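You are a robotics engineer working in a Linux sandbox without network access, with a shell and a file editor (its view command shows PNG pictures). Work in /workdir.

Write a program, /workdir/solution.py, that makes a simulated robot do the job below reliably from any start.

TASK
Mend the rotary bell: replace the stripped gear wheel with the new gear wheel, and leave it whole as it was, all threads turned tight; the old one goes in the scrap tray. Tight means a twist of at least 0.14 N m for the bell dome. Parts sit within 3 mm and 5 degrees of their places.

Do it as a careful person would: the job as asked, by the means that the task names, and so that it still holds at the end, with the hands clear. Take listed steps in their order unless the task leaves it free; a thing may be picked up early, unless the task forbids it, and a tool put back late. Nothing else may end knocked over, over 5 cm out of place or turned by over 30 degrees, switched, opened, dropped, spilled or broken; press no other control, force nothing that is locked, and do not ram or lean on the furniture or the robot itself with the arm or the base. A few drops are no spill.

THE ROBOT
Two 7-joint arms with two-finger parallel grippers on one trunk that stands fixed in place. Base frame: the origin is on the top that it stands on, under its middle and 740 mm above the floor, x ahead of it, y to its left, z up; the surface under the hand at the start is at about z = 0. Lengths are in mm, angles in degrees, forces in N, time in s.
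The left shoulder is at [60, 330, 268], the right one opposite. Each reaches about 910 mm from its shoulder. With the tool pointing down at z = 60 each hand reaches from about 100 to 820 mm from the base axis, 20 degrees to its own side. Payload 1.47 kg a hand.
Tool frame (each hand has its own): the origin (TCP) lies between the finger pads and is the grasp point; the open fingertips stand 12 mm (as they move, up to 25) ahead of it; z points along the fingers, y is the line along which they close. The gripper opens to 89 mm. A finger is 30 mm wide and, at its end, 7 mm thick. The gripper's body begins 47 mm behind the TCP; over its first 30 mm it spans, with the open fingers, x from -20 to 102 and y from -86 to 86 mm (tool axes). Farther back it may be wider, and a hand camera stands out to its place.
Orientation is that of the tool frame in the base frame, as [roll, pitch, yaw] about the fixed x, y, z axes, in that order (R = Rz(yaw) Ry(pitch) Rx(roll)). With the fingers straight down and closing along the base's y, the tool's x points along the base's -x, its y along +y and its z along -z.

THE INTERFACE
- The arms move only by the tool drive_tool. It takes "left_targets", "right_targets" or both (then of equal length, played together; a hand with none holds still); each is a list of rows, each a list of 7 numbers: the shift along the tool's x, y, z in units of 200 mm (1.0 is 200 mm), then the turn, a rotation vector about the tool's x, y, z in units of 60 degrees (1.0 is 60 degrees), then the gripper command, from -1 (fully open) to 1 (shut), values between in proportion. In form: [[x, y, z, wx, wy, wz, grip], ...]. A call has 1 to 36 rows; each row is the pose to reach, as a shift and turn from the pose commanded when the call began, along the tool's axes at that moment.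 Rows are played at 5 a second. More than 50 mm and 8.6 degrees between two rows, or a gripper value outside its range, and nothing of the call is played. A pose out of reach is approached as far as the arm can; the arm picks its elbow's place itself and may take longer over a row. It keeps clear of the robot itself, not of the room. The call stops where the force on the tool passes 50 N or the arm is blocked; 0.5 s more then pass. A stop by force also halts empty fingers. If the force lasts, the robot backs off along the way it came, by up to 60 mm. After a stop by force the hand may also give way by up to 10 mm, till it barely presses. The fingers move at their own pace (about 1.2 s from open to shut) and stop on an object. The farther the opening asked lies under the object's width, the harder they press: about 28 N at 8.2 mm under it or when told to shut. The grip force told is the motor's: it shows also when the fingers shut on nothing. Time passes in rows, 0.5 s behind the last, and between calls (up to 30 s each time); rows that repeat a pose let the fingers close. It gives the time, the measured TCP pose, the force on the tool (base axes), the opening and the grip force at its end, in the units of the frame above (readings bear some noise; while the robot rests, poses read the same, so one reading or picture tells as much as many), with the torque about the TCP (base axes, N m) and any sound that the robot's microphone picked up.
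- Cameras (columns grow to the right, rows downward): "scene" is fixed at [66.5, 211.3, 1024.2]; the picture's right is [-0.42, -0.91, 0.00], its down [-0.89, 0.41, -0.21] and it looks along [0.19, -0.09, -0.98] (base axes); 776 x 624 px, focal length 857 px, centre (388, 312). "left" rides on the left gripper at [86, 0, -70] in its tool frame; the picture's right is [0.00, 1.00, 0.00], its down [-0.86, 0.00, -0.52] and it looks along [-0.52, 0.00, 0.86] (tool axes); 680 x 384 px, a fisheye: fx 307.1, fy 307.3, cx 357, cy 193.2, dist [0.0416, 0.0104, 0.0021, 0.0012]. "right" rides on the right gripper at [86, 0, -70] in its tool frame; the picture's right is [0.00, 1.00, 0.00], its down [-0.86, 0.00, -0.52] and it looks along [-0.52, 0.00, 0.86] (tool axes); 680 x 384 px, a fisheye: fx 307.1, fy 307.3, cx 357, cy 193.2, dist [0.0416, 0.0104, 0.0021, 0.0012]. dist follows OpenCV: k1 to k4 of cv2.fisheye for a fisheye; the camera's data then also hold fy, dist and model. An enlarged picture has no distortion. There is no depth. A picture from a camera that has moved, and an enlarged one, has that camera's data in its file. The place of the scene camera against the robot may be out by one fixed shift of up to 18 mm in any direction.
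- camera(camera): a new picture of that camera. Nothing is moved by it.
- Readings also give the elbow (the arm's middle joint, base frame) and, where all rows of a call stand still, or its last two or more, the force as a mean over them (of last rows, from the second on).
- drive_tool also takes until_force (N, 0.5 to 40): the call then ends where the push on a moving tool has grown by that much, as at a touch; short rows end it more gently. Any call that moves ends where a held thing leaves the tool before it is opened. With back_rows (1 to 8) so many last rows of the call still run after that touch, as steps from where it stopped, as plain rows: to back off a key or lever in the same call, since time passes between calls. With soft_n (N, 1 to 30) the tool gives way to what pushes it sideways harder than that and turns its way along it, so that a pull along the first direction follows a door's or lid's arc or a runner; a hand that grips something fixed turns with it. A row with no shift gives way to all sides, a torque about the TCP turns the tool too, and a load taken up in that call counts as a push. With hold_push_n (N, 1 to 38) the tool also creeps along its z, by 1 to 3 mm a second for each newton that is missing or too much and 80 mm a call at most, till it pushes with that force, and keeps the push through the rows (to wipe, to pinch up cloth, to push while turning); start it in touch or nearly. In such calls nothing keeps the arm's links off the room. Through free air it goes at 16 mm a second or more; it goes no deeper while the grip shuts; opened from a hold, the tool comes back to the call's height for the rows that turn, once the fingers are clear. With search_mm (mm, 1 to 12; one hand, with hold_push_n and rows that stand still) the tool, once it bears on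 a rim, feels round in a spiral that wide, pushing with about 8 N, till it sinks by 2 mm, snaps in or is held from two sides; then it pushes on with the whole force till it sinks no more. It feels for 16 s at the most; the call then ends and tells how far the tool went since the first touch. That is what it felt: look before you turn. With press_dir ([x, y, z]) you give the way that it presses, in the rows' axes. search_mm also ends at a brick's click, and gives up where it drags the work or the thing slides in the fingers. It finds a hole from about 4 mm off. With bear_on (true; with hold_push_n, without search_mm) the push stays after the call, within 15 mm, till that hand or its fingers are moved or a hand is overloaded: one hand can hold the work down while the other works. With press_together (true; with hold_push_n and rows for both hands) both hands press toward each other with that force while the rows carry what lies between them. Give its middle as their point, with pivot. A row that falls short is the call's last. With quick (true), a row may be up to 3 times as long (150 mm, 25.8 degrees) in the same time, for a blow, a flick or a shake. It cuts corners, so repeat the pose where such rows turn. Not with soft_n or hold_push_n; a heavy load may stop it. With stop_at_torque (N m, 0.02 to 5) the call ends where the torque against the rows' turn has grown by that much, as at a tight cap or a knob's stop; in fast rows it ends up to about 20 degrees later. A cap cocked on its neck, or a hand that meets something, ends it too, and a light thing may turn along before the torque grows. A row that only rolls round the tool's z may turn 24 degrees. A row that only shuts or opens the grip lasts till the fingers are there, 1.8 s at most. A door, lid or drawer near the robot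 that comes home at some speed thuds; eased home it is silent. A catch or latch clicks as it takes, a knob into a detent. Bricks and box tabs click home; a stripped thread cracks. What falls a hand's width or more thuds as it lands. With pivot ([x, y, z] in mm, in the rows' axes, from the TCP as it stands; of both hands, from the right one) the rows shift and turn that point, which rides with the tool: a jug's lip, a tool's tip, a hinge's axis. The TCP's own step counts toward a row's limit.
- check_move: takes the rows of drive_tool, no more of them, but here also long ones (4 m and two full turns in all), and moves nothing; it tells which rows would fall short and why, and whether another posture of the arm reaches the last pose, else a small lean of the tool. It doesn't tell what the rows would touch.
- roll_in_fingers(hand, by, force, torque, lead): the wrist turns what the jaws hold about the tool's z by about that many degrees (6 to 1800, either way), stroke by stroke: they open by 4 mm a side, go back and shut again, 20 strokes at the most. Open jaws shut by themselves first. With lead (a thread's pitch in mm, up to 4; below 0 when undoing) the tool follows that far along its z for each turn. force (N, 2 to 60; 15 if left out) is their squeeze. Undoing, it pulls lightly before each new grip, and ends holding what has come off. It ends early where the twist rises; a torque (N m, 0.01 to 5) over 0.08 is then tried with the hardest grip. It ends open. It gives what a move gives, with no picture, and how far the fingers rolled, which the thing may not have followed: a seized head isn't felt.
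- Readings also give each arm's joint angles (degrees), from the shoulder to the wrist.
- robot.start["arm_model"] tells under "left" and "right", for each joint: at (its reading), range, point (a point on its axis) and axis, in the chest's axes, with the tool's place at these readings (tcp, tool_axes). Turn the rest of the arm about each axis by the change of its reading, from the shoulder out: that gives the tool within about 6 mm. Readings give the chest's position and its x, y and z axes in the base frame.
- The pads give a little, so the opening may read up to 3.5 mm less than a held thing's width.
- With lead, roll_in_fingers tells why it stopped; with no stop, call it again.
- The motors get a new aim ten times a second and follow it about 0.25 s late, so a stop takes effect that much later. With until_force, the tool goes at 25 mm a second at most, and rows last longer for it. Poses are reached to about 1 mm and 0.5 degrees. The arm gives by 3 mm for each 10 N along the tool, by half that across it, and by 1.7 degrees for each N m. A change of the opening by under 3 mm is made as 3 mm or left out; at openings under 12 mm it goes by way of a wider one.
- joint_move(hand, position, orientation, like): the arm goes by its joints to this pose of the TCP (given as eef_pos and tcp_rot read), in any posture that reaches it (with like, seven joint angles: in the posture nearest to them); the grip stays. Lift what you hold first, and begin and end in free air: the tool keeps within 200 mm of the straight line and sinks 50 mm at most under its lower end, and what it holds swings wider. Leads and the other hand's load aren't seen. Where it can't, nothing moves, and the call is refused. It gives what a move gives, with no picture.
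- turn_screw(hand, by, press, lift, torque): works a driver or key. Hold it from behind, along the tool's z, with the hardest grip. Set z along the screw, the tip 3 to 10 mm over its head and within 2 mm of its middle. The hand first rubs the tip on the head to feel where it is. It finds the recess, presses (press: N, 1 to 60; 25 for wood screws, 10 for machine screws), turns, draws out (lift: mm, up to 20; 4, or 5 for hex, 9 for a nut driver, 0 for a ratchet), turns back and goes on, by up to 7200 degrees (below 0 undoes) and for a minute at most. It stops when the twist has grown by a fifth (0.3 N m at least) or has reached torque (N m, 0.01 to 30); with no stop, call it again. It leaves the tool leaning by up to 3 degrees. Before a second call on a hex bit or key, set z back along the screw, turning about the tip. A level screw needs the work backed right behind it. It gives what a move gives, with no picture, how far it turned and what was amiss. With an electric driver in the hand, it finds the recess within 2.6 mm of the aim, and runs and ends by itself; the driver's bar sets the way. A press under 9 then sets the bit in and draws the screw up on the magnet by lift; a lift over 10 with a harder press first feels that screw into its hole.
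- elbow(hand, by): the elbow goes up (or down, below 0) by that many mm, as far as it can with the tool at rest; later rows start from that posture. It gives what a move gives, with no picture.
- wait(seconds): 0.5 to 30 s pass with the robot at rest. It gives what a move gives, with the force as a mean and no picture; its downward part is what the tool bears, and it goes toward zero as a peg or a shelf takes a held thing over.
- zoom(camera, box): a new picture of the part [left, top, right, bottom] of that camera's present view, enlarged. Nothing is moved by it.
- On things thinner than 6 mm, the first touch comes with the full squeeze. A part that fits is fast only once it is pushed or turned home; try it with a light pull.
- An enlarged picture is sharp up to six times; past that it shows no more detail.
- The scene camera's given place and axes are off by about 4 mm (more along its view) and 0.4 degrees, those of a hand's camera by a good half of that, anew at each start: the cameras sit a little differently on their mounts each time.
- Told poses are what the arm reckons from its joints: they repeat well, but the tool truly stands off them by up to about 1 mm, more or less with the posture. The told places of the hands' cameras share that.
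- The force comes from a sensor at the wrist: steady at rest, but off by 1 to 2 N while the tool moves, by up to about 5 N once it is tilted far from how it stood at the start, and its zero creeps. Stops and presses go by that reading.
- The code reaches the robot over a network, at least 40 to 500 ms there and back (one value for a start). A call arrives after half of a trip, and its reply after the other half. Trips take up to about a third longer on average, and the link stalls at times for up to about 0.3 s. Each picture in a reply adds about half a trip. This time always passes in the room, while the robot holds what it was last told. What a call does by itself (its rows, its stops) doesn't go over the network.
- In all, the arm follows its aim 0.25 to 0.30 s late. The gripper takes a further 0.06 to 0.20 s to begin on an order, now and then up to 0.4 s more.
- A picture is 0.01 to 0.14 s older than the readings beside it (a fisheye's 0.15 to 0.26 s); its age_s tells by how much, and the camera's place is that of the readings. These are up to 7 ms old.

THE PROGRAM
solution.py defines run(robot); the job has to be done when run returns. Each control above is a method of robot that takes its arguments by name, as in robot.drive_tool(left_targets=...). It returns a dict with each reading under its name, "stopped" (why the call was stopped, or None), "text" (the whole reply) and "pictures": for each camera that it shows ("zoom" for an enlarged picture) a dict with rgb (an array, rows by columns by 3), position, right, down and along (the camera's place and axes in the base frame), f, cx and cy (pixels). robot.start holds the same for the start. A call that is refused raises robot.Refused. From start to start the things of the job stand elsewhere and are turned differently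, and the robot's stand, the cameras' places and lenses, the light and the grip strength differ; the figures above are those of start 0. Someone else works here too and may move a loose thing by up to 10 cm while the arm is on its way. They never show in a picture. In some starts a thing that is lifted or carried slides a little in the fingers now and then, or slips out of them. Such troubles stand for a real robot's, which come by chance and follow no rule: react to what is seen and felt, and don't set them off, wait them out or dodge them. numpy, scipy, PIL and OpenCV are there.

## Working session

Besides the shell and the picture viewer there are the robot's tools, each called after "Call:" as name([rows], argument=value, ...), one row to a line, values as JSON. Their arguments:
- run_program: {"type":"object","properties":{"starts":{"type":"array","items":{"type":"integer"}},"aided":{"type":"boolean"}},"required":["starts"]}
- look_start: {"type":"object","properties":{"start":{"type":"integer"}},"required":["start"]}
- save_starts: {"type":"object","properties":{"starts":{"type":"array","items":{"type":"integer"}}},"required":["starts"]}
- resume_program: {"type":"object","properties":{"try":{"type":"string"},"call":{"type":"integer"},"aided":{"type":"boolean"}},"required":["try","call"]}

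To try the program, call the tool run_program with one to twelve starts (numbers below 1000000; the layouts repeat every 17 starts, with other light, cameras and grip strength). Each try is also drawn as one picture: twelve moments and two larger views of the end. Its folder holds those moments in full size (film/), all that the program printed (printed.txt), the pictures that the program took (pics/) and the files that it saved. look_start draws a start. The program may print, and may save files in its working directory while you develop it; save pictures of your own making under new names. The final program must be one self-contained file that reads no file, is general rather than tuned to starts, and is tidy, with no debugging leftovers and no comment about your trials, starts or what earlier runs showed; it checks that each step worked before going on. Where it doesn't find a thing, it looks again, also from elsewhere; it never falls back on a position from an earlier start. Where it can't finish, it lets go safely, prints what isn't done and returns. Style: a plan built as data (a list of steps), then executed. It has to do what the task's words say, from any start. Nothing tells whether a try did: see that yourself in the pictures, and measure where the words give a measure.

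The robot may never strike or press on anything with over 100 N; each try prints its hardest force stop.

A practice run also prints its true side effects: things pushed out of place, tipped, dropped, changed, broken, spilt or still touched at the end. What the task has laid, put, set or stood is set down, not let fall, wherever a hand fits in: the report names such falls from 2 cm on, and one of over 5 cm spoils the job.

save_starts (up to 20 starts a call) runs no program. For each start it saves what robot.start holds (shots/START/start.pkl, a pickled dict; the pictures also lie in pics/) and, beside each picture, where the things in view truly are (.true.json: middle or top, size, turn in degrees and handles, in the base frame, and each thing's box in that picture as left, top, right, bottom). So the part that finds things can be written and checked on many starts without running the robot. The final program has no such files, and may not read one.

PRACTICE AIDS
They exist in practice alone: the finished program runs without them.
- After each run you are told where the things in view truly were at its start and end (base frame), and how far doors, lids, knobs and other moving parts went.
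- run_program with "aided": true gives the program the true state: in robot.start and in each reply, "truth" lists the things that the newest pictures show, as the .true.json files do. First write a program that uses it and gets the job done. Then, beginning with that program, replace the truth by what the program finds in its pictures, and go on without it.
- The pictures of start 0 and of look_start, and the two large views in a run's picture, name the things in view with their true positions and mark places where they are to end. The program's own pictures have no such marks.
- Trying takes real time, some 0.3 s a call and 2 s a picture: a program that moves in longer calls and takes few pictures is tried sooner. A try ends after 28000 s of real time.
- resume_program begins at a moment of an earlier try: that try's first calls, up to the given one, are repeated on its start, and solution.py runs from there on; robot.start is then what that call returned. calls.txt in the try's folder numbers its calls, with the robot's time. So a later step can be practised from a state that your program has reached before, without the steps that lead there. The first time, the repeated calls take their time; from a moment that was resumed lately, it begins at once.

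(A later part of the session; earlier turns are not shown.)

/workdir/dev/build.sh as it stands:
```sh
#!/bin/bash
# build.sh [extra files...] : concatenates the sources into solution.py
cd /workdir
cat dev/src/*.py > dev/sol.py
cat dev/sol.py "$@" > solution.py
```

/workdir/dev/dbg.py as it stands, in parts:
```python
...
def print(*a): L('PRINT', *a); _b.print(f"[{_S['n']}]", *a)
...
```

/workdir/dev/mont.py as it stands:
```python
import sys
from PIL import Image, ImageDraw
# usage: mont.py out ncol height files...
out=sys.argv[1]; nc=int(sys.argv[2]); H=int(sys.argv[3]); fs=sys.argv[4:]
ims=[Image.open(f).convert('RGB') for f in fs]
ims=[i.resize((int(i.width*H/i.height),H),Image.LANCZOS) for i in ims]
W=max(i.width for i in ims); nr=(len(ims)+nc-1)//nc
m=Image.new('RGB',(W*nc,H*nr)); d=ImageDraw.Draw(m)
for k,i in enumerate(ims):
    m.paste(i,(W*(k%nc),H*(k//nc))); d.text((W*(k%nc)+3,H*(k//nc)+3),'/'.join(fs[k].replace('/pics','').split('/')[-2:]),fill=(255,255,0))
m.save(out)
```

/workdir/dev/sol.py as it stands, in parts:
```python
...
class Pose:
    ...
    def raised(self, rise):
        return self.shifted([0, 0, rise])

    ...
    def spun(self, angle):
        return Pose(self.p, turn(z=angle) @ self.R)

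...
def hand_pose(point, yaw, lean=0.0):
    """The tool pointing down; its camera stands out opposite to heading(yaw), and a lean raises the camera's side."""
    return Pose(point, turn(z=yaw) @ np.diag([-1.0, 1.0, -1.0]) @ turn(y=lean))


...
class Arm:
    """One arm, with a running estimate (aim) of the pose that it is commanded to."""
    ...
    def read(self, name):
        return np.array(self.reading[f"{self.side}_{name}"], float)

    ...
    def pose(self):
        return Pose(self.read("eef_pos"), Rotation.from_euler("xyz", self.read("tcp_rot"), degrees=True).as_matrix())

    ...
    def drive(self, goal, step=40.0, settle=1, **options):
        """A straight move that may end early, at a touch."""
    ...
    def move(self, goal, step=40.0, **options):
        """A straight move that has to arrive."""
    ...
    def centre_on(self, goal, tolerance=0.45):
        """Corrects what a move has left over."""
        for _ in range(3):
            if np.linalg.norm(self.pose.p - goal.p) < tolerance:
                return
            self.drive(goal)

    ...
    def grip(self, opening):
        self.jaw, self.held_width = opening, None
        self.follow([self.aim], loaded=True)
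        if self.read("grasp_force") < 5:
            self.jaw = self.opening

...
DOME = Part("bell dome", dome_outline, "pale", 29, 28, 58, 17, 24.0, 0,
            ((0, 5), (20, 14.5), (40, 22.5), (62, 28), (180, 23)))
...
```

```bash
cd /workdir && cat dev/src/g_workshop.py dev/src/f_parts.py
```

```text
# -------------------------------------------------------------- what is where

class Workshop:
    """The working arm, its camera and all that has been found."""

    def __init__(self, robot):
        self.robot = robot
        self.arm = Arm(robot, "left")
        self.correction = Pose()
        self.lens = self.wide_view()
        self.free, self.clutter = np.zeros((2, *MAP_POINTS.shape[:2]), bool)
        self.bell = self.board = self.tray = self.table_colour = None
        self.work_yaw = USUAL_YAW
        self.places = {}        # where each part was last seen or left
        self.seats = {}         # what it sat on then
        self.homes = {seat: upright([14.5 * (seat is PIN), 0, seat.height])     # in the bell's frame
                      for seat in (PIN, POST_FOOT, POST_GROOVE, THREAD)}
        self.tried = []         # the tool poses chosen so far in this step of the plan
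        self.held = self.grasp = None

    def home(self, seat):
        """The pose of a part that sits on this seat of the bell."""
        return self.bell @ self.homes[seat]

    # pictures

    def wide_view(self):
        picture = self.robot.camera(camera="left")["pictures"]["left"]
        return View(picture, self.correction, self.arm.opening)

    def close_view(self, point, radius):
        camera = self.arm.pose @ CAMERA_MOUNT @ self.correction
        size = np.array(self.lens.rgb.shape[1::-1])
        half = int(np.clip(self.lens.focal[0] * radius / np.linalg.norm(point - camera.p), 57, size[1] // 2 - 1))
        middle = np.clip(np.round(self.lens.project(point, camera)), half, size - half)
        box = [int(value) for value in (*(middle - half), *(middle + half))]
        picture = self.robot.zoom(camera="left", box=box)["pictures"]["zoom"]
        return View(picture, self.correction, self.arm.opening)

    def sight(self, part, expected, span, any_yaw=False, depth=0):
        """The part's pose if it stands upright within this span and depth of the expected one, else None."""
        view = self.close_view(expected.p + [0, 0, part.height / 2], part.radius + span + 4)
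        if part is STRIKER:
            spins = np.arange(-90, 90, 3.0) if any_yaw else np.arange(-9, 10, 3.0)
        else:
            spins = np.arange(-3, 3) * part.period / 6 if part.period else [0]
        ray = (expected.p - view.camera.p) / (expected.p - view.camera.p)[2]
        poses = [upright(expected.p + rise * ray, expected.yaw + spin)
                 for spin in spins for rise in np.arange(-depth, depth + 1, 3)]
        fit = match(view, part.outline, poses, (span, span, 0), (9, 9, 0.5 + depth, 0, 0, 20 * bool(part.period)),
                    step=0.4 + span / 60)
        if fit.score < GOOD_FIT:
            return None
        return fit.pose.shifted(ray * (expected.p - fit.pose.p)[2]) if depth else fit.pose

    def sight_on_seat(self, part, target):
        """The part's pose, with its height and tilt, if it is at or just over its place on a post, pin or peg."""
        view = self.close_view(target.p + [0, 0, part.height / 2], part.radius + 8)
        spins = np.arange(-2, 3) * min(part.period / 5, 3.0) if part.period else [0]
        fit = match(view, part.outline, [target.spun(spin).raised(rise) for spin in spins for rise in (0, 2, 4)],
                    (3, 3, 0), (0.6, 0.6, 3, 3, 3, 20 * bool(part.period)), step=0.4, expected=target)
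        return fit.pose if fit.score > GOOD_FIT else None

    def sight_in_hand(self):
        """Renews where the held part sits between the fingers, which centre it."""
        part = self.held
        centred = self.grasp.shifted([0, -self.grasp.apply([0, 0, part.waist])[1], 0])
        view = self.close_view((self.arm.pose @ centred).apply([0, 0, part.height / 2]), part.radius + 10)
        expected, axes = view.tool @ centred, view.tool.R
        spins = np.arange(-2, 3) * min(part.period / 5, 4.0) if part.period else [0]
        turning = 20 * bool(part.period)
        fits = []
        for span, leans in ((3, [0]), (9, np.arange(-24, 25, 8))):
            poses = [Pose(expected.p, turn(*(lean * axes[:, 1])) @ expected.R @ turn(z=spin))
                     for lean in leans for spin in spins]
            fits.append(match(view, part.outline, poses, (span, 0.8, span), (5, 0.5, 5, 0.3, 8, turning), 0.4, axes))
            if fits[-1].score > GOOD_FIT + 0.15:
                break
        fit = max(fits, key=lambda fit: fit.score)
        if fit.score < GOOD_FIT:
            raise Mishap(f"the {part.name} is not seen in the fingers")
        level = Pose(fit.pose.p, axes @ np.diag([-1.0, 1.0, -1.0]))
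        seen = level.inverse() @ fit.pose
        if part is DOME and seen.tilt < 3.5:
            fit = refine([view], part.outline, level @ upright([0, 0, 0], seen.yaw), (5, 0.5, 5, 0, 0, 0), axes)
        self.grasp = view.tool.inverse() @ fit.pose

    def sight_bell(self):
        """The opened bell's pose as it appears from here."""
        view = self.close_view(self.bell.p + [0, 0, 65], 32)
        fit = match(view, base_outline, [self.bell], (2, 2, 0), (1.5, 1.5, 0, 0, 0, 0), step=0.4)
        return fit.pose if fit.score > GOOD_FIT else self.bell

    def sight_board(self, point, radius, span):
        """Renews the board's pose; tells whether it is still about where it was."""
        view = self.close_view(point, radius)
        spins = [0] if span < 5 else [half + spin for half in (0, 180) for spin in (-3, -1.5, 0, 1.5, 3)]
        fit = match(view, board_outline, [self.board.spun(spin) for spin in spins], (span, span, 0),
                    (span, span, 0.6, 0, 0, span / 3), step=0.4 + span / 25)
        if fit.score > GOOD_FIT:
            self.board = fit.pose
        return fit.score > GOOD_FIT

    # the map

    def note_surface(self, view):
        """Adds a wide view to the map of the table; gives the board and the tray where it shows them."""
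        top = TopView(view, 0)
        self.table_colour = top.table_colour
        self.free |= top.mask("table")
        board, tray = TopView(view, BOARD_TOP).oblong("wood", *BOARD_SIZE), TopView(view, 24).oblong("red", *TRAY_SIZE)
        self.board, self.tray = board or self.board, tray or self.tray
        return board, tray

    def look_round(self, point):
        """Goes over this point and notes what now lies round it, since things may have been moved."""
        self.travel(point, USUAL_YAW)
        top = TopView(self.wide_view(), 0)
        self.clutter = bulk(top.seen & ~top.mask("table"), 4) & (map_range(point) < 90)

    def tall(self):
        """The cells that are under or behind something large and unknown, or that have not been seen."""
        known = map_box(self.tray, 150, 120) | map_box(self.board, 160, 80) | (map_range(self.bell.p) < 120)
        return bulk(~self.free & ~known, 16)

    def headway(self, point):
        """How far this point is from anything that may be tall."""
        return clearance(self.tall())[map_cell(point)]

    def relief(self):
        """How high the bell, the board and the tray stand on each cell of the map."""
        heights = np.zeros(self.free.shape, np.float32)
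        for pose, blocks in ((self.board, BOARD_BLOCKS), (self.tray, TRAY_BLOCKS), (self.bell, BELL_BLOCKS)):
            for x, y, size, height in blocks:
                middle = pose @ Pose([x, y, 0])
                heights[map_range(middle.p) < size if np.isscalar(size) else map_box(middle, *size)] = height
        return heights

    def floor(self, point):
        """The height of what lies under this point."""
        return float(np.median(self.relief()[map_range(point) < 9]))

    def room(self, part):
        """The room that the hand has when it handles this part."""
        relief, tall = self.relief(), self.tall()
        accounted = (clearance(relief > 0) < 20) | (map_range(self.places[part].p) < part.radius + part.height + 6)
        bare = self.free & ~self.clutter | accounted
        heights = np.select([tall, bare], [np.minimum(30 + 4 * clearance(~tall), 200), 0], 30)
        for other, pose in self.places.items():
            if other is not part:
                cells = map_box(upright(pose.p, pose.yaw), 2 * other.radius, other.width)
                heights[cells] = pose.p[2] + other.height
        return Room(np.maximum(heights, relief).astype(np.float32))

    def roomiest(self, part, grips, opening):
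        """Of these grips, the one in reach that has most room and has not been tried yet."""
        room = self.room(part)

        def cost(grip):
            misses = sum(alike(tool, grip.tool, 4) for tool in self.tried)
            return grip.cost + room.crowding(grip.tool, opening) + 5 * misses

        too_far = []
        for grip in sorted((grip for grip in grips if grip.yaw <= YAWS[-1]), key=cost):
            above = grip.tool.at_height(CRUISE)
            if len(too_far) < 60 and not any(alike(tool, grip.tool, 12) for tool in too_far):
                if self.arm.reaches(grip.yaw, above.p, above, grip.tool):
                    self.tried.append(grip.tool)
                    return grip
                too_far.append(grip.tool)
        raise Mishap(f"the hand cannot reach the place for the {part.name}")

    def upright_grips(self, part, pose, sidesteps=(0,)):
        """The grips from above on a part at this pose, with its axis so far off the middle of the pads."""
        yaws = [pose.yaw % 180, pose.yaw % 180 + 180] if part is STRIKER else YAWS
        return [Grip(abs(yaw - self.work_yaw) / 400 + abs(step) / 20, yaw,
                     hand_pose(pose.p + [0, 0, part.grip_height] + step * heading(yaw), yaw))
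                for yaw in yaws for step in sidesteps]

    def best_yaw(self, part, pose):
        return self.roomiest(part, self.upright_grips(part, pose), part.width + part.spare).yaw

    def free_spot(self, part, lean=0.0):
        """A clear and untried place on the table near the bell, and a yaw at which the hand can lean over it."""
        space = clearance((self.room(part).heights > 0) | ~self.free)
        merit = np.minimum(space, part.radius + 60) - 0.05 * map_range(self.bell.p)
        for tool in self.tried:
            merit[map_range(tool.p) < 60] -= 8
        merit[(map_range(SHOULDER) < 225) | (MAP_POINTS[..., 0] < 170) | (MAP_POINTS[..., 0] > 470)
              | (self.headway(MAP_POINTS) < 95)] -= 100
        points, merits = MAP_POINTS[::10, ::10].reshape(-1, 3), merit[::10, ::10].ravel()
        spots = {Grip(-merits[index] / 40, yaw, corner_pose(part, points[index], yaw, lean, 0)): points[index]
                 for index in np.argsort(-merits)[:150] for yaw in (YAWS[::9] if lean else [self.work_yaw])}
        grip = self.roomiest(part, spots, 2 * part.radius + 12)
        return spots[grip], grip.yaw

    # getting about

    def rise(self):
        """Takes the hand straight up over everything, and sets it upright and the arm to rights."""
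        arm = self.arm
        if arm.aim.p[2] < CRUISE - 5:
            arm.move(arm.aim.at_height(CRUISE), step=20)
        if arm.aim.tilt < 175:
            arm.drive(hand_pose(arm.aim.p, arm.yaw))
        if arm.contorted:
            arm.drive(arm.aim.at_height(SURVEY_HEIGHT))
            arm.unwind(LOOKOUTS[1:4], USUAL_YAW)

    def travel(self, point, yaw, height=CRUISE):
        """Goes over this point, feeling its way near tall things; the hand is swung only over the bell."""
        arm = self.arm
        if arm.aim.p[2] < min(height, CRUISE) - 5 or arm.aim.tilt < 175:
            self.rise()
        if abs(yaw - arm.yaw) > 30:
            if self.bell and arm.aim.p[2] < SURVEY_HEIGHT - 10 and distance(arm.aim.p, self.bell.p) > 20:
                arm.move(hand_pose([*self.bell.p[:2], arm.aim.p[2]], arm.yaw))
            arm.swing(yaw)
        guard = {"until_force": 6} if height < 250 and self.headway(point) < 70 else {}
        arm.move(hand_pose([*point[:2], height], yaw), settle=2, **guard)

    def stations(self, near=None):
        """Goes to one lookout after another and gives the wide view from each."""
        lookouts = LOOKOUTS
        if near is not None:
            lookouts = [(np.clip(near[0], 270, 340), np.clip(near[1] - 10, -240, 430), 260),
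                        *sorted(LOOKOUTS, key=lambda lookout: abs(lookout[1] + 50 - near[1]))]
        for x, y, z in lookouts + MORE_LOOKOUTS:
            self.travel((x, y), USUAL_YAW, z)
            yield self.wide_view()

    # searching

    def spots(self, part, view, floor):
        """The places at this height where a wide view shows a patch of the part's tint and size."""
        points = TopView(view, floor + 0.7 * part.height).spots(part.tint, 0.9 * min(part.radius, part.width * 0.7))
        return [point + [0, 0, floor] for point in points if in_work_area(point)]

    def is_other_part(self, part, point, reach):
        return any(distance(pose.p, point) < reach and abs(pose.p[2] - point[2]) < reach
                   for other, pose in self.places.items() if other is not part)

    def inspect(self, part, point, span):
        """Looks from three sides for the part, however it lies, within this span; gives a likeness and a pose."""
        room, views = self.room(part), []
        point = np.array([*point[:2], self.floor(point)])
        for offset in ((0, 50), (-90, 0), (90, 0), (0, -45), (-60, 60), (60, 60), (-70, -45), (70, -45)):
            lookout = hand_pose([*(point[:2] + offset), CRUISE], USUAL_YAW)
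            if (len(views) < 3 and self.headway(lookout.p) > 30 and room.crowding(lookout, 60) < 2
                    and self.arm.reaches(USUAL_YAW, lookout.p)):
                self.travel(lookout.p, USUAL_YAW)
                views.append(self.close_view(point + [0, 0, part.height / 2 + 4], part.radius + span + 8))
        if len(views) < 2:
            raise Mishap("there is no room to look")
        return max(((self.likeness(part, fit, views), fit.pose)
                    for fit in match_resting(views, part, point, span, point[2] > 40)), key=itemgetter(0))

    def likeness(self, part, fit, views):
        """A fit's score, more if it stands out by the part's tint, and 0 if it cannot be the part."""
        waist = fit.pose.apply([0, 0, part.waist])
        rims = [(view, fit.pose.apply(view.edges(part.outline, fit.pose)[0]) - waist) for view in views]
        rims = [(view, rim[None]) for view, rim in rims if len(rim)]
        if not rims or not 0 < waist[2] < POST_TOP + 10 or self.is_other_part(part, fit.pose.p, 5):
            return 0.0
        inside, outside = (
            np.mean([has_tint(colours_at(view, waist + scale * rim) - self.table_colour, part.tint, shade=1).mean()
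                     for view, rim in rims]) for scale in (0.7, 1.6))
        return fit.score + 0.2 * max(inside - outside, 0) if inside > 0.3 else 0.0

    def likely_places(self, part):
        """Gives one place after another where a part that went astray may lie, each with a span."""
        last = self.places[part].p
        yield last, 14
        tried = []
        for view in self.stations(last):
            self.note_surface(view)
            to_bell = clearance(self.relief() > 40)
            for point in [point for point in self.spots(part, view, 0.0) if self.headway(point) > 0][:5]:
                behind_bell = to_bell[map_cell(point + (view.camera.p - point) * 35 / view.camera.p[2])] < 6
                if not (behind_bell or self.is_other_part(part, point, 14)
                        or any(distance(point, old) < 12 for old in tried)):
                    tried.append(point)
                    yield point, 12
        yield self.bell.p, 22
        for thing, tiles in ((self.bell, [(x, y) for x in (-45, 0, 45) for y in (-32, 32)]),
                             (self.board, [(x, 0) for x in (-48, 0, 48)]), (self.tray, [(-24, 0), (24, 0)])):
            for x, y in tiles:
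                yield thing.apply([x, y, 0]), 26

    def search(self, part):
        """Finds a part that is not where it should be."""
        self.rise()
        self.arm.grip(60)
        sure = GOOD_FIT + 0.1 * (part is DOME)      # the bell's base looks much like the dome
        likeness, pose = sure - 0.1, None
        for point, span in self.likely_places(part):
            with suppress(Mishap):
                likeness, pose = max((likeness, pose), self.inspect(part, point, span), key=itemgetter(0))
            if likeness > sure:
                break
        if not pose:
            raise Mishap(f"the {part.name} is nowhere to be seen")
        if part is COLLAR and pose.R[:, 2] @ self.places[part].R[:, 2] < -0.5:     # its ends look alike
            pose = part.end_for_end(pose)
        self.places[part], self.seats[part] = pose, ASTRAY


def match_resting(views, part, point, span, in_bell):
    """Gives the best fit for each way that a part may lie; in the bell it may lie on top of other things."""
    for tilt, sag in part.rests:
        heights = np.arange(3, 22, min(8, 110 / part.radius)) if in_bell else [sag]
        poses = [pose for height in heights for pose in part.resting_poses(point + [0, 0, height], tilt)]
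        yield match_in_views(views, part.outline, poses, span + abs(part.height / 2 - part.waist))


# ------------------------------------------------------------ parts and seats

@dataclass(frozen=True)
class Part:
    name: str
    outline: Callable
    tint: str
    radius: float           # of a circle round it
    height: float
    width: float            # between the pads
    spare: float            # how much wider the fingers open to take it
    grip_height: float      # of the TCP above its foot
    period: float           # the turn after which it looks the same; 0 if it is round
    rests: tuple            # the tilts at which it can come to lie, each with the height of its waist then

    @property
    def waist(self):
        """The height at which it is widest."""
        return self.rests[0][1]

    @property
    def inset(self):
        """How deep its waist goes between the pads when a leaning hand is to stand it on the table."""
        return float(np.clip(0.4 * self.radius, 3.7, 7.0))

    def sag(self, tilt):
        """How far it reaches below its waist at this tilt."""
        return float(np.interp(tilt, *zip(*self.rests)))

    def end_for_end(self, pose):
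        return pose @ Pose([0, 0, self.height], turn(x=180))

    def resting_poses(self, waist, tilt):
        """Its poses at all turns when it lies at this tilt with its waist at this point."""
        level = tilt % 180 == 0
        if self.period == 180:
            yaws, spins = range(0, 180 if level else 360, 4), [0]
        else:
            yaws, spins = [0] if level else range(0, 360, 10), np.unique(np.arange(3) * self.period / 3)
        return [Pose(waist, turn(z=yaw) @ turn(x=tilt) @ turn(z=spin)) @ Pose([0, 0, -self.waist])
                for yaw in yaws for spin in spins]


DOME = Part("bell dome", dome_outline, "pale", 29, 28, 58, 17, 24.0, 0,
            ((0, 5), (20, 14.5), (40, 22.5), (62, 28), (180, 23)))
COLLAR = Part("retaining collar", collar_outline, "red", 6, 8, 12, 14, 26.8, 0, ((0, 4), (90, 6)))
STRIKER = Part("striker", striker_outline, "brass", 22.5, 18, 16, 12, 36.5, 180,
               ((0, 13.5), (73, 8.2), (90, 8), (180, 4)))
OLD_GEAR, NEW_GEAR = (Part(name, gear_outline, tint, 10.4, 11, 20, 11, 30.7, TOOTH_PITCH,
                           ((0, 8), (48, 8.5), (90, 9.5), (132, 9), (180, 3)))
                      for name, tint in (("stripped gear wheel", "brown"), ("new gear wheel", "pale")))


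@dataclass(frozen=True)
class Seat:
    name: str
    on: str                 # "bell", "board", "tray" or "table"
    height: float           # of the part's foot when it is home
    lead: float = 0.0       # how far above that the part meets the post, pin or peg
    play: float = 1.3       # how much higher it may be let go


TABLE = Seat("table", "table", 0.0)
TRAY = Seat("scrap tray", "tray", 4.0)
MIDDLE_PEG = Seat("middle peg", "board", BOARD_TOP, PEGS["middle peg"][1], play=2.0)
TALL_PEG = Seat("tall peg", "board", BOARD_TOP, PEGS["tall peg"][1], play=2.0)
PIN = Seat("gear pin", "bell", 54.8, 11.0)
POST_FOOT = Seat("foot of the post", "bell", 55.0, POST_TOP - 55.0)
POST_GROOVE = Seat("groove of the post", "bell", 71.0, POST_TOP - 71.0, play=3.0)
THREAD = Seat("thread of the post", "bell", 60.0, 5.0, play=3.2)
ASTRAY = Seat("unknown place", "table", 0.0, POST_FOOT.lead)

# The things as blocks (x, y, length and width or radius, height), each laid over those before it.
BOARD_SIZE, TRAY_SIZE, STAND_SIZE = (140, 60), (110, 80), (126, 60)
BOARD_BLOCKS = [(0, 0, BOARD_SIZE, BOARD_TOP), *((x, 0, 3, BOARD_TOP + height) for x, height in PEGS.values())]
TRAY_BLOCKS = [(0, 0, TRAY_SIZE, 26), (0, 0, (100, 70), TRAY.height)]
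BELL_BLOCKS = [(0, 0, STAND_SIZE, 8), (0, 0, (142, 24), 48), (0, 0, (102, 34), 51), (-22, -33, 7, 61),
               (0, 0, 26.5, 58), (0, 0, 24, 55), (14.6, 0, 2, 66), (0, 0, 3, POST_TOP)]

CRUISE = 142.0              # TCP height at which any held part clears the bell
SURVEY_HEIGHT = 320.0
LOOKOUTS = [(290.0, y, SURVEY_HEIGHT) for y in (320.0, 180.0, 40.0, -100.0, -240.0)]
MORE_LOOKOUTS = [(x, y, 280) for x, ys in ((340, (420, 250, 110, -30, -170)), (210, (-160, 30))) for y in ys]
USUAL_YAW = 90.0
YAWS = range(0, 316, 5)     # what the wrist can be rolled to
STEEPEST_LEAN = 62.0        # at which the wrist still clears the table
BACKWARD_LEAN = -26.0       # at which the camera does
STANDING = 10.0             # the tilt up to which a part counts as upright
UPSIDE_DOWN = 160.0
SHOULDER = np.array([60.0, 330.0, 268.0])
GOOD_FIT = 0.4
THREAD_PITCH = 0.8
STROKE_START, STROKE_END, STROKE = 20.0, 270.0, 240.0   # yaws and turn of the wrist at the dome
TIGHT = 0.2
TRIES = 8


def in_work_area(point):
    return -50 < point[0] < 540 and -360 < point[1] < 540 and distance(point, SHOULDER) > 120


# ---------------------------------------------------------- room for the hand

@lru_cache
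def hand_envelope(opening):
    """Points on the fingers, their links, the gripper body, the camera and the wrist, in the tool frame."""
    half = opening / 2
    slabs = [(-15, 15, half, half + 9, (fingertip_lead(opening), 8)), (-15, 15, half, half + 25, (-5, -25)),
             (-20, 20, 0, half + 42, (-47, -60)), (20, 102, 0, 20, (-47, -60, -77, -100)),
             (-40, 40, 0, 55, (-77, -100)), (-45, 45, 0, 45, (-125, -150, -175)),
             (-118, 118, 0, 55, (-205, -225, -255, -285)), (-70, 70, 0, 125, (-205, -235, -265))]
    return np.array([[x, y * side, z] for back, front, inner, outer, levels in slabs for z in levels
                     for x in np.linspace(back, front, math.ceil((front - back) / 6) + 1)
                     for y in np.linspace(inner, outer, math.ceil((outer - inner) / 6) + 1) for side in (-1, 1)])


class Room:
    """Tells from a map of heights how well the hand fits in."""

    def __init__(self, heights):
        self.heights = heights
        self.margins = [(cv2.dilate(heights + np.sign(heights) * (margin - 2) / 2, disc(margin)), weight)
                        for margin, weight in ((0, 0.6), (2, 0.8), (6, 0.2), (12, 0.04), (24, 0.005))]

    def crowding(self, tool, opening):
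        """About how deep the hand at this pose would cut into things, and a little for passing close by."""
        points = tool.apply(hand_envelope(round(opening)))
        cells = map_cell(points)
        return sum(weight * max(0.0, (heights[cells] - points[:, 2]).max()) for heights, weight in self.margins)


@dataclass(eq=False)
class Grip:
    """One way for the hand to be at a part."""
    cost: float
    yaw: float
    tool: Pose
    lay_lean: float = 0.0   # how to lean the hand to lay the part down again


def corner_pose(part, waist, yaw, lean, floor, corner=1):
    """The tool's pose, clear of the floor, that has a part's waist just inside the pads' back (1) or front corner."""
    lead, inset = fingertip_lead(2 * part.radius), part.inset
    tool = hand_pose(waist, yaw, lean) @ Pose([corner * (15 - inset), 0, inset - lead])
    lowest = tool.apply([[-15, 0, lead], [15, 0, lead]])[:, 2].min()
    return tool.raised(max(0.0, floor + 0.8 - lowest))
```

```bash
cd /workdir && cat > dev/x_twist.py <<'EOF'


def run(robot):
    arm = Arm(robot, "left")
    p = arm.pose.p
    grasp = hand_pose([p[0], p[1], 60 + DOME.grip_height + 0.3], arm.yaw)
    arm.grip(DOME.width + DOME.spare)
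    arm.move(grasp.raised(10), step=15, until_force=5)
    arm.move(grasp, step=3, until_force=5)
    arm.centre_on(grasp)
    zero = arm.read("ft_torque")[2]
    arm.grip(DOME.width - 10)
    for k in range(16):
        tw = arm.read("ft_torque")[2] - zero
        print(k, round(arm.pose.yaw, 2), "twist", round(tw, 3), np.round(arm.force, 1))
        if tw > 0.3:
            break
        arm.drive(arm.aim.spun(-0.3), settle=2, loaded=True)
    arm.grip(DOME.width + DOME.spare)
    arm.move(grasp.raised(60), step=10, settle=2)
EOF
dev/build.sh dev/x_twist.py
```

```text
(no output)
```

Call:
resume_program(try="055_start406", call=401)

```text
start 406: the program ran to its end; ended at 776 s after 22 calls; force stops 0; side effects: none; picture: runs/056_start406/film.png
truly, at the start (base frame, mm): new gear wheel middle [378.0, 73.0, 6.0], turned -79.0 degrees; bell dome middle [318.0, 20.0, 74.0], turned -90.0 degrees; bell scrap top [269.0, -171.0, 4.0], turned 136.0 degrees; bell leaflet middle [586.0, 62.0, 133.0], turned -99.0 degrees; bell parts board middle [388.0, 190.0, 10.0], turned -90.0 degrees; thumb lever middle [296.0, 36.0, 56.0], turned to -0.0 degrees (shut 0.0, open 24.0); scrap tray middle [269.0, -171.0, 13.0], turned 136.0 degrees; blue plug middle [387.0, -288.0, 6.0], turned 90.0 degrees; blue lead middle [288.0, -320.0, 3.0]; blue plug middle [387.0, -352.0, 6.0], turned 90.0 degrees; black plug middle [387.0, -398.0, 6.0], turned 90.0 degrees
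truly, at the end (base frame, mm): new gear wheel middle [318.0, 6.0, 61.0], turned 7.0 degrees; bell dome middle [318.0, 20.0, 74.0], turned -11.0 degrees; stripped gear wheel middle [274.0, -177.0, 10.0], turned -115.0 degrees; bell scrap top [269.0, -171.0, 4.0], turned 136.0 degrees; thumb lever middle [296.0, 36.0, 56.0], turned to -0.0 degrees (shut 0.0, open 24.0); bell parts board middle [389.0, 189.0, 10.0], turned -91.0 degrees; scrap tray middle [269.0, -171.0, 13.0], turned 136.0 degrees; bell leaflet middle [586.0, 62.0, 133.0], turned -99.0 degrees; blue plug middle [387.0, -288.0, 6.0], turned 90.0 degrees; black lead middle [287.0, -430.0, 3.0]; white plug middle [387.0, -507.0, 6.0], turned 90.0 degrees; black plug middle [387.0, -462.0, 6.0], turned 90.0 degrees; blue lead middle [288.0, -320.0, 3.0]; black plug middle [387.0, -398.0, 6.0], turned 90.0 degrees; blue plug middle [387.0, -352.0, 6.0], turned 90.0 degrees
truly, parts that move: thumb lever turns from 0 (shut) to 24 (open) degrees: -0 at the start, -0 to -0 on the way, -0 at the end
0 -40.6 twist -0.02 [-1.6 -1.6  0.8]
1 -40.6 twist -0.02 [-1.7 -1.6  0.9]
2 -40.8 twist 0.19 [-0.7 -2.9  0. ]
3 -40.8 twist 0.16 [-0.4 -2.9  0.1]
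4 -41.0 twist 0.23 [-0.6 -3.1  0.3]
5 -41.6 twist 0.22 [-0.1 -3.2  0.3]
6 -41.7 twist 0.23 [-0.1 -3.3  0.3]
7 -41.9 twist 0.24 [ 0.  -3.2  0.3]
8 -42.2 twist 0.22 [-0.2 -3.3  0.5]
9 -42.5 twist 0.24 [-0.2 -3.3  0.3]
10 -43.1 twist 0.24 [-0.4 -3.5  0.4]
11 -43.2 twist 0.19 [-0.3 -3.3  0.1]
12 -43.3 twist 0.25 [-0.2 -3.5  0.2]
13 -44.0 twist 0.22 [-0.3 -3.3  0.4]
14 -44.1 twist 0.22 [-0.2 -3.4  0.5]
15 -44.4 twist 0.24 [-0.3 -3.4  0.5]
```

Call:
resume_program(try="055_start405", call=388)

```text
start 405: the program ran to its end; ended at 696 s after 25 calls; force stops 0; side effects: none; picture: runs/057_start405/film.png
truly, at the start (base frame, mm): new gear wheel middle [426.0, 110.0, 6.0], turned 130.0 degrees; bell dome middle [318.0, 170.0, 74.0], turned -90.0 degrees; bell scrap top [284.0, -58.0, 4.0], turned 95.0 degrees; bell leaflet middle [603.0, 154.0, 133.0], turned -87.0 degrees; bell parts board middle [388.0, 340.0, 10.0], turned -90.0 degrees; blue plug middle [387.0, -138.0, 6.0], turned 90.0 degrees; thumb lever middle [296.0, 186.0, 56.0], turned to -0.0 degrees (shut 0.0, open 24.0); scrap tray middle [284.0, -58.0, 13.0], turned 95.0 degrees; pedal ball race middle [328.0, 700.0, 23.0], turned -90.0 degrees; blue plug middle [387.0, -202.0, 6.0], turned 90.0 degrees; pedal ball race middle [265.0, 693.0, 23.0], turned -90.0 degrees; blue lead middle [288.0, -170.0, 3.0]; pedal reflector middle [328.0, 770.0, 40.0], turned -90.0 degrees; black plug middle [387.0, -248.0, 6.0], turned 90.0 degrees; pedal parts board middle [293.0, 755.0, 13.0], turned -90.0 degrees; pedal reflector middle [328.0, 820.0, 40.0], turned 90.0 degrees
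truly, at the end (base frame, mm): new gear wheel middle [318.0, 155.0, 61.0], turned 130.0 degrees; bell dome middle [318.0, 170.0, 74.0], turned 46.0 degrees; stripped gear wheel middle [286.0, -59.0, 10.0], turned -156.0 degrees; bell scrap top [284.0, -58.0, 4.0], turned 95.0 degrees; thumb lever middle [296.0, 186.0, 56.0], turned to -0.0 degrees (shut 0.0, open 24.0); bell parts board middle [389.0, 339.0, 10.0], turned -91.0 degrees; scrap tray middle [284.0, -58.0, 13.0], turned 95.0 degrees; bell leaflet middle [603.0, 154.0, 133.0], turned -87.0 degrees; blue plug middle [387.0, -138.0, 6.0], turned 90.0 degrees; blue lead middle [288.0, -170.0, 3.0]; white plug middle [387.0, -357.0, 6.0], turned 90.0 degrees; blue plug middle [387.0, -202.0, 6.0], turned 90.0 degrees; black lead middle [287.0, -280.0, 3.0]; black plug middle [387.0, -312.0, 6.0], turned 90.0 degrees; black plug middle [387.0, -248.0, 6.0], turned 90.0 degrees
truly, parts that move: thumb lever turns from 0 (shut) to 24 (open) degrees: -0 at the start, -0 to -0 on the way, -0 at the end
0 -45.4 twist 0.0 [ 0.6 -0.1  0.2]
1 -45.5 twist 0.2 [-0.6  0.3  2.8]
2 -45.5 twist 0.19 [-0.6  0.1  2.8]
3 -46.0 twist 0.21 [-0.6  0.5  2.8]
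4 -46.1 twist 0.2 [-0.5  0.4  2.7]
5 -46.6 twist 0.2 [-0.5  0.5  2.9]
6 -46.6 twist 0.21 [-0.6  0.5  3. ]
7 -47.1 twist 0.23 [-0.7  0.9  2.9]
8 -47.2 twist 0.21 [-0.6  0.8  2.8]
9 -47.8 twist 0.24 [ 0.3 -0.7  0.1]
10 -47.8 twist 0.23 [ 0.4 -0.5 -0.1]
11 -48.4 twist 0.22 [-1.1 -0.2  2.7]
12 -48.5 twist 0.22 [-1.2  0.   2.9]
13 -49.1 twist 0.24 [-0.8  0.4  2.5]
14 -49.1 twist 0.23 [-0.9  0.5  2.6]
15 -49.7 twist 0.23 [-0.8  0.3  2.5]
```

```bash
cd /workdir && for s in 405 406 407; do echo == $s; awk 'NR>1{d=$2-p; if (d>6) printf "%s:%s(%.1f) ", $1,$4,d} {p=$2}' runs/055_start$s/calls.txt; echo; done; ls runs | tr '\n' ' ' | cut -c1-3000; grep -l TRUTH runs/*/log.txt 2>/dev/null | wc -l
```

```text
== 405
366:drive_tool(7.1) 378:roll_in_fingers(62.0) 
== 406
341:drive_tool(16.0) 352:drive_tool(16.1) 358:drive_tool(9.8) 376:drive_tool(7.2) 391:roll_in_fingers(63.0) 
== 407
338:drive_tool(7.1) 353:roll_in_fingers(62.0) 
002_start1 003_start1 004_start1 005_start1 006_start1 007_start0 008_start1 009_start1 010_start1 011_start1 012_start1 013_start1 014_start1 015_start1 016_start1 017_start1 018_start3 019_start17 019_start19 019_start21 019_start22 019_start23 019_start24 019_start25 019_start26 020_start0 020_start1 020_start17 021_start0 022_start0 023_start10 023_start11 023_start12 023_start13 023_start2 023_start3 023_start4 023_start5 023_start6 023_start7 023_start8 023_start9 024_start10 024_start11 024_start13 024_start14 024_start15 024_start16 024_start4 024_start7 025_start101 025_start102 025_start103 025_start104 025_start105 025_start106 025_start107 025_start108 025_start109 025_start110 025_start111 025_start16 026_start0 027_start16 027_start3 028_start0 029_start0 030_start0 030_start1 030_start2 031_start1 031_start2 031_start3 031_start4 031_start5 031_start6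 032_start1 033_start1 034_start10 034_start4 034_start5 034_start7 034_start8 034_start9 035_start8 036_start8 037_start5 038_start5 039_start5 040_start5 041_start200 041_start201 041_start202 041_start203 041_start204 041_start205 041_start206 041_start207 041_start208 041_start209 041_start210 041_start211 042_start40 042_start41 042_start42 042_start43 042_start44 042_start45 042_start46 042_start47 043_start40 043_start41 043_start43 043_start44 043_start48 043_start49 043_start50 043_start51 044_start50 045_start40 046_start51 047_start52 047_start53 047_start54 047_start55 047_start56 047_start57 047_start58 047_start59 048_start57 049_start60 049_start61 049_start62 049_start63 049_start64 049_start65 049_start66 049_start67 050_start300 050_start301 050_start302 050_start303 050_start304 050_start305 050_start306 050_start307 050_start308 050_start309 050_start310 050_start311 051_start312 051_start313 051_start314 051_start315 051_start316 051_start317 051_start318 051_start319 051_start320 051_start321 051_start322 051_start323 052_start313 053_start70 053_start71 053_start72 053_start73 053_start74 053_start75 054_start70 054_start72 054_start73 054_start74 054_start76 054_start77 054_start78 054_start79 055_start400 055_start401 055_start402 055_start403 055_start404 055_start405 055_start406 055_start407 055_start408 055_start409 055_start410 055_start411 056_start406 057_start405 
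112
```

```bash
cd /workdir && dev/build.sh && cmp solution.py dev/old/final_v9.py && echo restored; sed -n 325,384p runs/055_start406/calls.txt | awk '{d=$2-p; printf "%s:%s(%.1f) ", $1,substr($4,1,5),d; p=$2}'; echo; ls runs/055_start406/pics | grep -v json | tail -14; for s in runs/05[015]_start*; do n=$(awk 'NR>1{d=$2-p; if (d>8.5 && $4=="drive_tool") printf "%s(%.0f) ", $1,d} {p=$2}' $s/calls.txt); [ -n "$n" ] && echo $s $n total $(wc -l < $s/calls.txt); done
```

```text
restored
325:check(517.3) 326:drive(1.7) 327:zoom(0.2) 328:drive(2.2) 329:zoom(0.3) 330:drive(2.1) 331:drive(1.5) 332:check(0.7) 333:drive(1.7) 334:zoom(0.2) 335:check(0.6) 336:drive(5.4) 337:zoom(0.2) 338:check(0.6) 339:drive(2.3) 340:zoom(0.2) 341:drive(16.0) 342:camer(0.3) 343:check(1.9) 344:drive(2.2) 345:zoom(0.3) 346:check(0.5) 347:drive(1.8) 348:zoom(0.3) 349:check(0.5) 350:drive(1.9) 351:zoom(0.3) 352:drive(16.1) 353:camer(0.3) 354:check(0.8) 355:drive(1.2) 356:drive(2.3) 357:drive(1.6) 358:drive(9.8) 359:drive(1.2) 360:drive(5.4) 361:drive(2.4) 362:drive(1.2) 363:drive(1.8) 364:drive(3.6) 365:drive(2.0) 366:drive(2.4) 367:drive(2.2) 368:drive(1.4) 369:zoom(0.3) 370:drive(3.1) 371:drive(1.4) 372:drive(1.2) 373:drive(1.2) 374:drive(1.2) 375:drive(1.7) 376:drive(7.2) 377:drive(2.4) 378:drive(2.1) 379:drive(1.4) 380:drive(1.6) 381:drive(2.0) 382:zoom(0.3) 383:drive(1.4) 384:drive(2.6) 
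368_left.png
371_zoom.png
373_zoom.png
378_zoom.png
382_zoom.png
385_zoom.png
387_left.png
390_zoom.png
393_zoom.png
397_zoom.png
399_left.png
416_zoom.png
430_zoom.png
449_zoom.png
runs/050_start302 332(18) total 355
runs/050_start303 162(19) total 368
runs/050_start304 154(32) 283(14) total 414
runs/050_start306 298(13) 310(12) 347(16) 474(12) 485(11) total 562
runs/050_start309 96(32) 113(12) 119(11) 144(11) 155(12) 288(11) 293(9) total 472
runs/050_start310 95(12) 106(10) total 410
runs/050_start311 104(11) 149(12) 160(10) 205(11) total 506
runs/051_start315 363(12) 374(11) total 417
runs/051_start321 268(13) total 387
runs/055_start402 214(26) 225(19) total 383
runs/055_start403 225(24) 236(22) total 394
runs/055_start406 341(16) 352(16) 358(10) total 401
runs/055_start411 207(11) 212(9) total 376
```

```bash
cd /workdir && sed -n 312,326p runs/055_start406/calls.txt | awk '{printf "%s:%s ", $1,$4}'; echo; ls runs/055_start406/pics | grep -v json | tail -20 | tr '\n' ' '; cd runs/055_start406/pics; python3 /workdir/dev/mont.py /tmp/m406.png 5 250 $(ls *.png | tail -20 | head -15)
```

```text
312:drive_tool 313:drive_tool 314:drive_tool 315:zoom 316:drive_tool 317:drive_tool 318:zoom 319:zoom 320:zoom 321:drive_tool 322:drive_tool 323:drive_tool 324:camera 325:check_move 326:drive_tool 
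322_zoom.png 342_zoom.png 359_zoom.png 362_zoom.png 363_zoom.png 364_zoom.png 368_left.png 371_zoom.png 373_zoom.png 378_zoom.png 382_zoom.png 385_zoom.png 387_left.png 390_zoom.png 393_zoom.png 397_zoom.png 399_left.png 416_zoom.png 430_zoom.png 449_zoom.png 
```

View /tmp/m406.png

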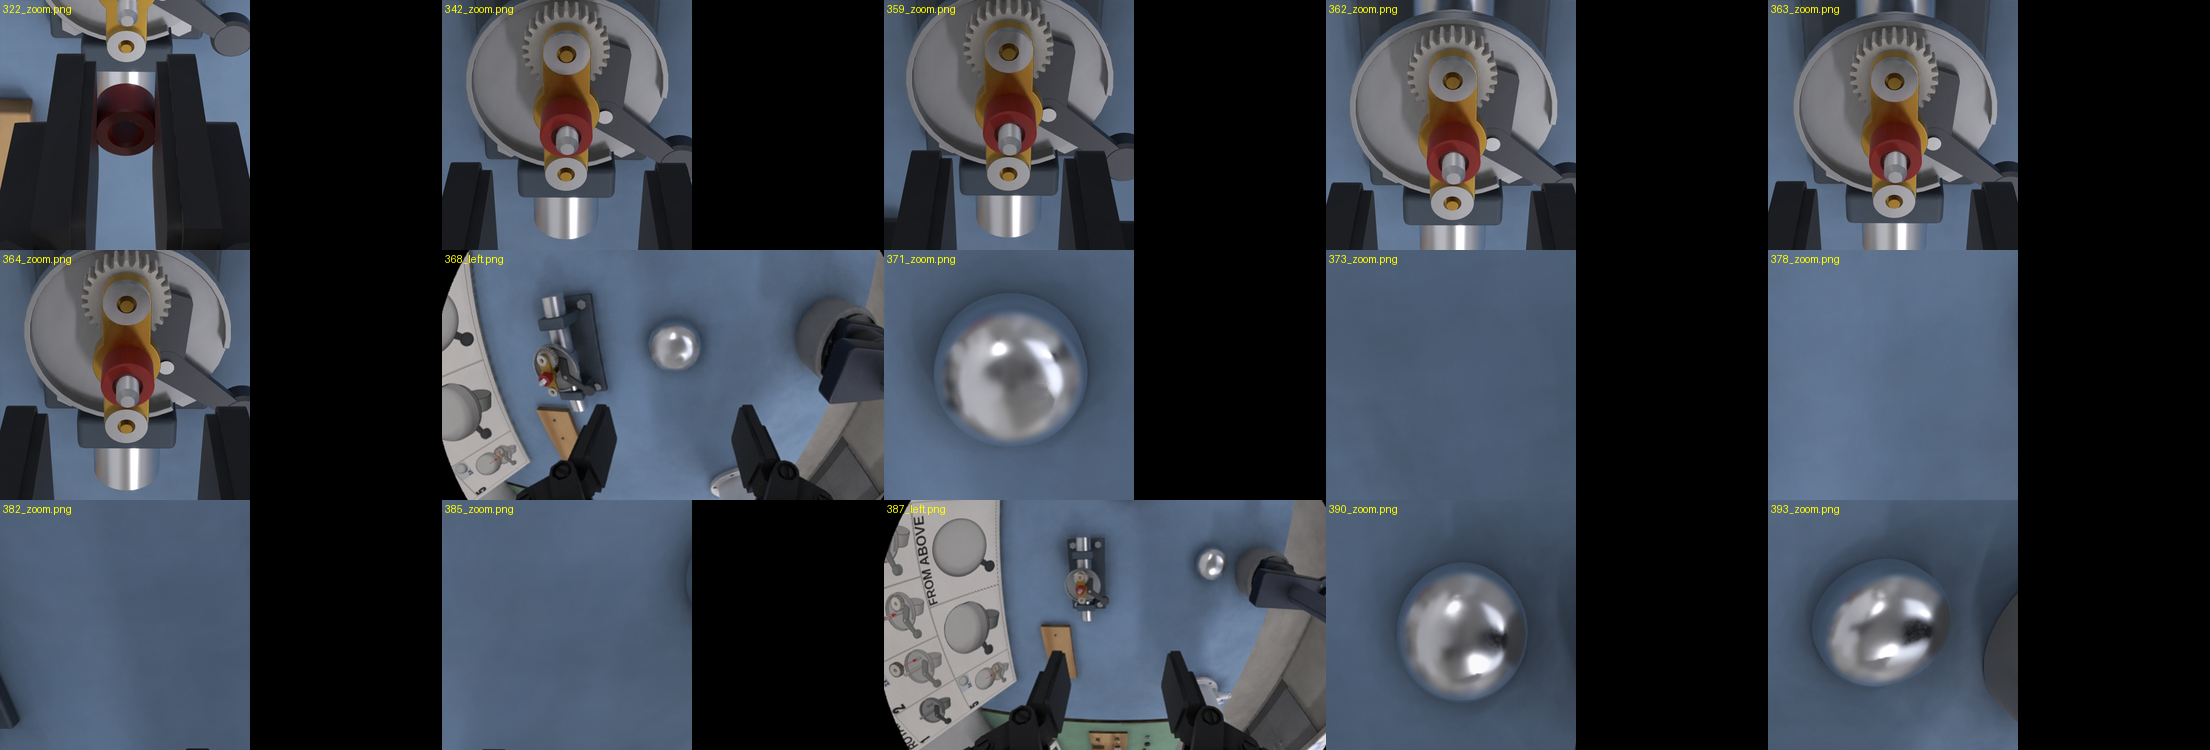

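```bash
cd /workdir && python3 - <<'EOF'
import glob, json, os, subprocess
import numpy as np
from PIL import Image
files=[]
for d in sorted(glob.glob('runs/055_start*')):
    best=None
    for f in sorted(glob.glob(d+'/pics/*_zoom.png')):
        a=np.asarray(Image.open(f).convert('RGB')).astype(int)
        r,g,b=a[...,0],a[...,1],a[...,2]
        red=((r>1.8*g)&(r>1.6*b)&(r>50)).mean(); brass=((r>1.15*g)&(g>1.7*b)&(r>90)).mean()
        if 0.008<red<0.08 and brass>0.015: best=f
    im=Image.open(best); n=f'/tmp/w{d[-3:]}.png'; im.save(n); files.append(n); print(best)
subprocess.run(['python3','dev/mont.py','/tmp/works.png','6','260',*files])
EOF
head -30 solution.py
```

```text
runs/055_start400/pics/347_zoom.png
runs/055_start401/pics/360_zoom.png
runs/055_start402/pics/372_zoom.png
runs/055_start403/pics/385_zoom.png
runs/055_start404/pics/354_zoom.png
runs/055_start405/pics/382_zoom.png
runs/055_start406/pics/364_zoom.png
runs/055_start407/pics/353_zoom.png
runs/055_start408/pics/361_zoom.png
runs/055_start409/pics/336_zoom.png
runs/055_start410/pics/428_zoom.png
runs/055_start411/pics/371_zoom.png
"""Mend the rotary bell: swap its stripped gear wheel for the new one.

The left arm does the whole job and finds everything with its hand camera.
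Lengths are in mm, angles in degrees, forces in N and twists in N m.
"""
import math
from contextlib import suppress
from dataclasses import dataclass
from functools import lru_cache
from heapq import nlargest
from itertools import chain, combinations, product
from operator import itemgetter
from typing import Callable

import cv2
import numpy as np
from scipy.ndimage import map_coordinates
from scipy.spatial.transform import Rotation


# ------------------------------------------------------------------ geometry

def turn(x=0.0, y=0.0, z=0.0):
    """The rotation matrix of a rotation vector."""
    return Rotation.from_rotvec([x, y, z], degrees=True).as_matrix()


def turn_vector(matrix):
    return Rotation.from_matrix(matrix).as_rotvec(degrees=True)
```

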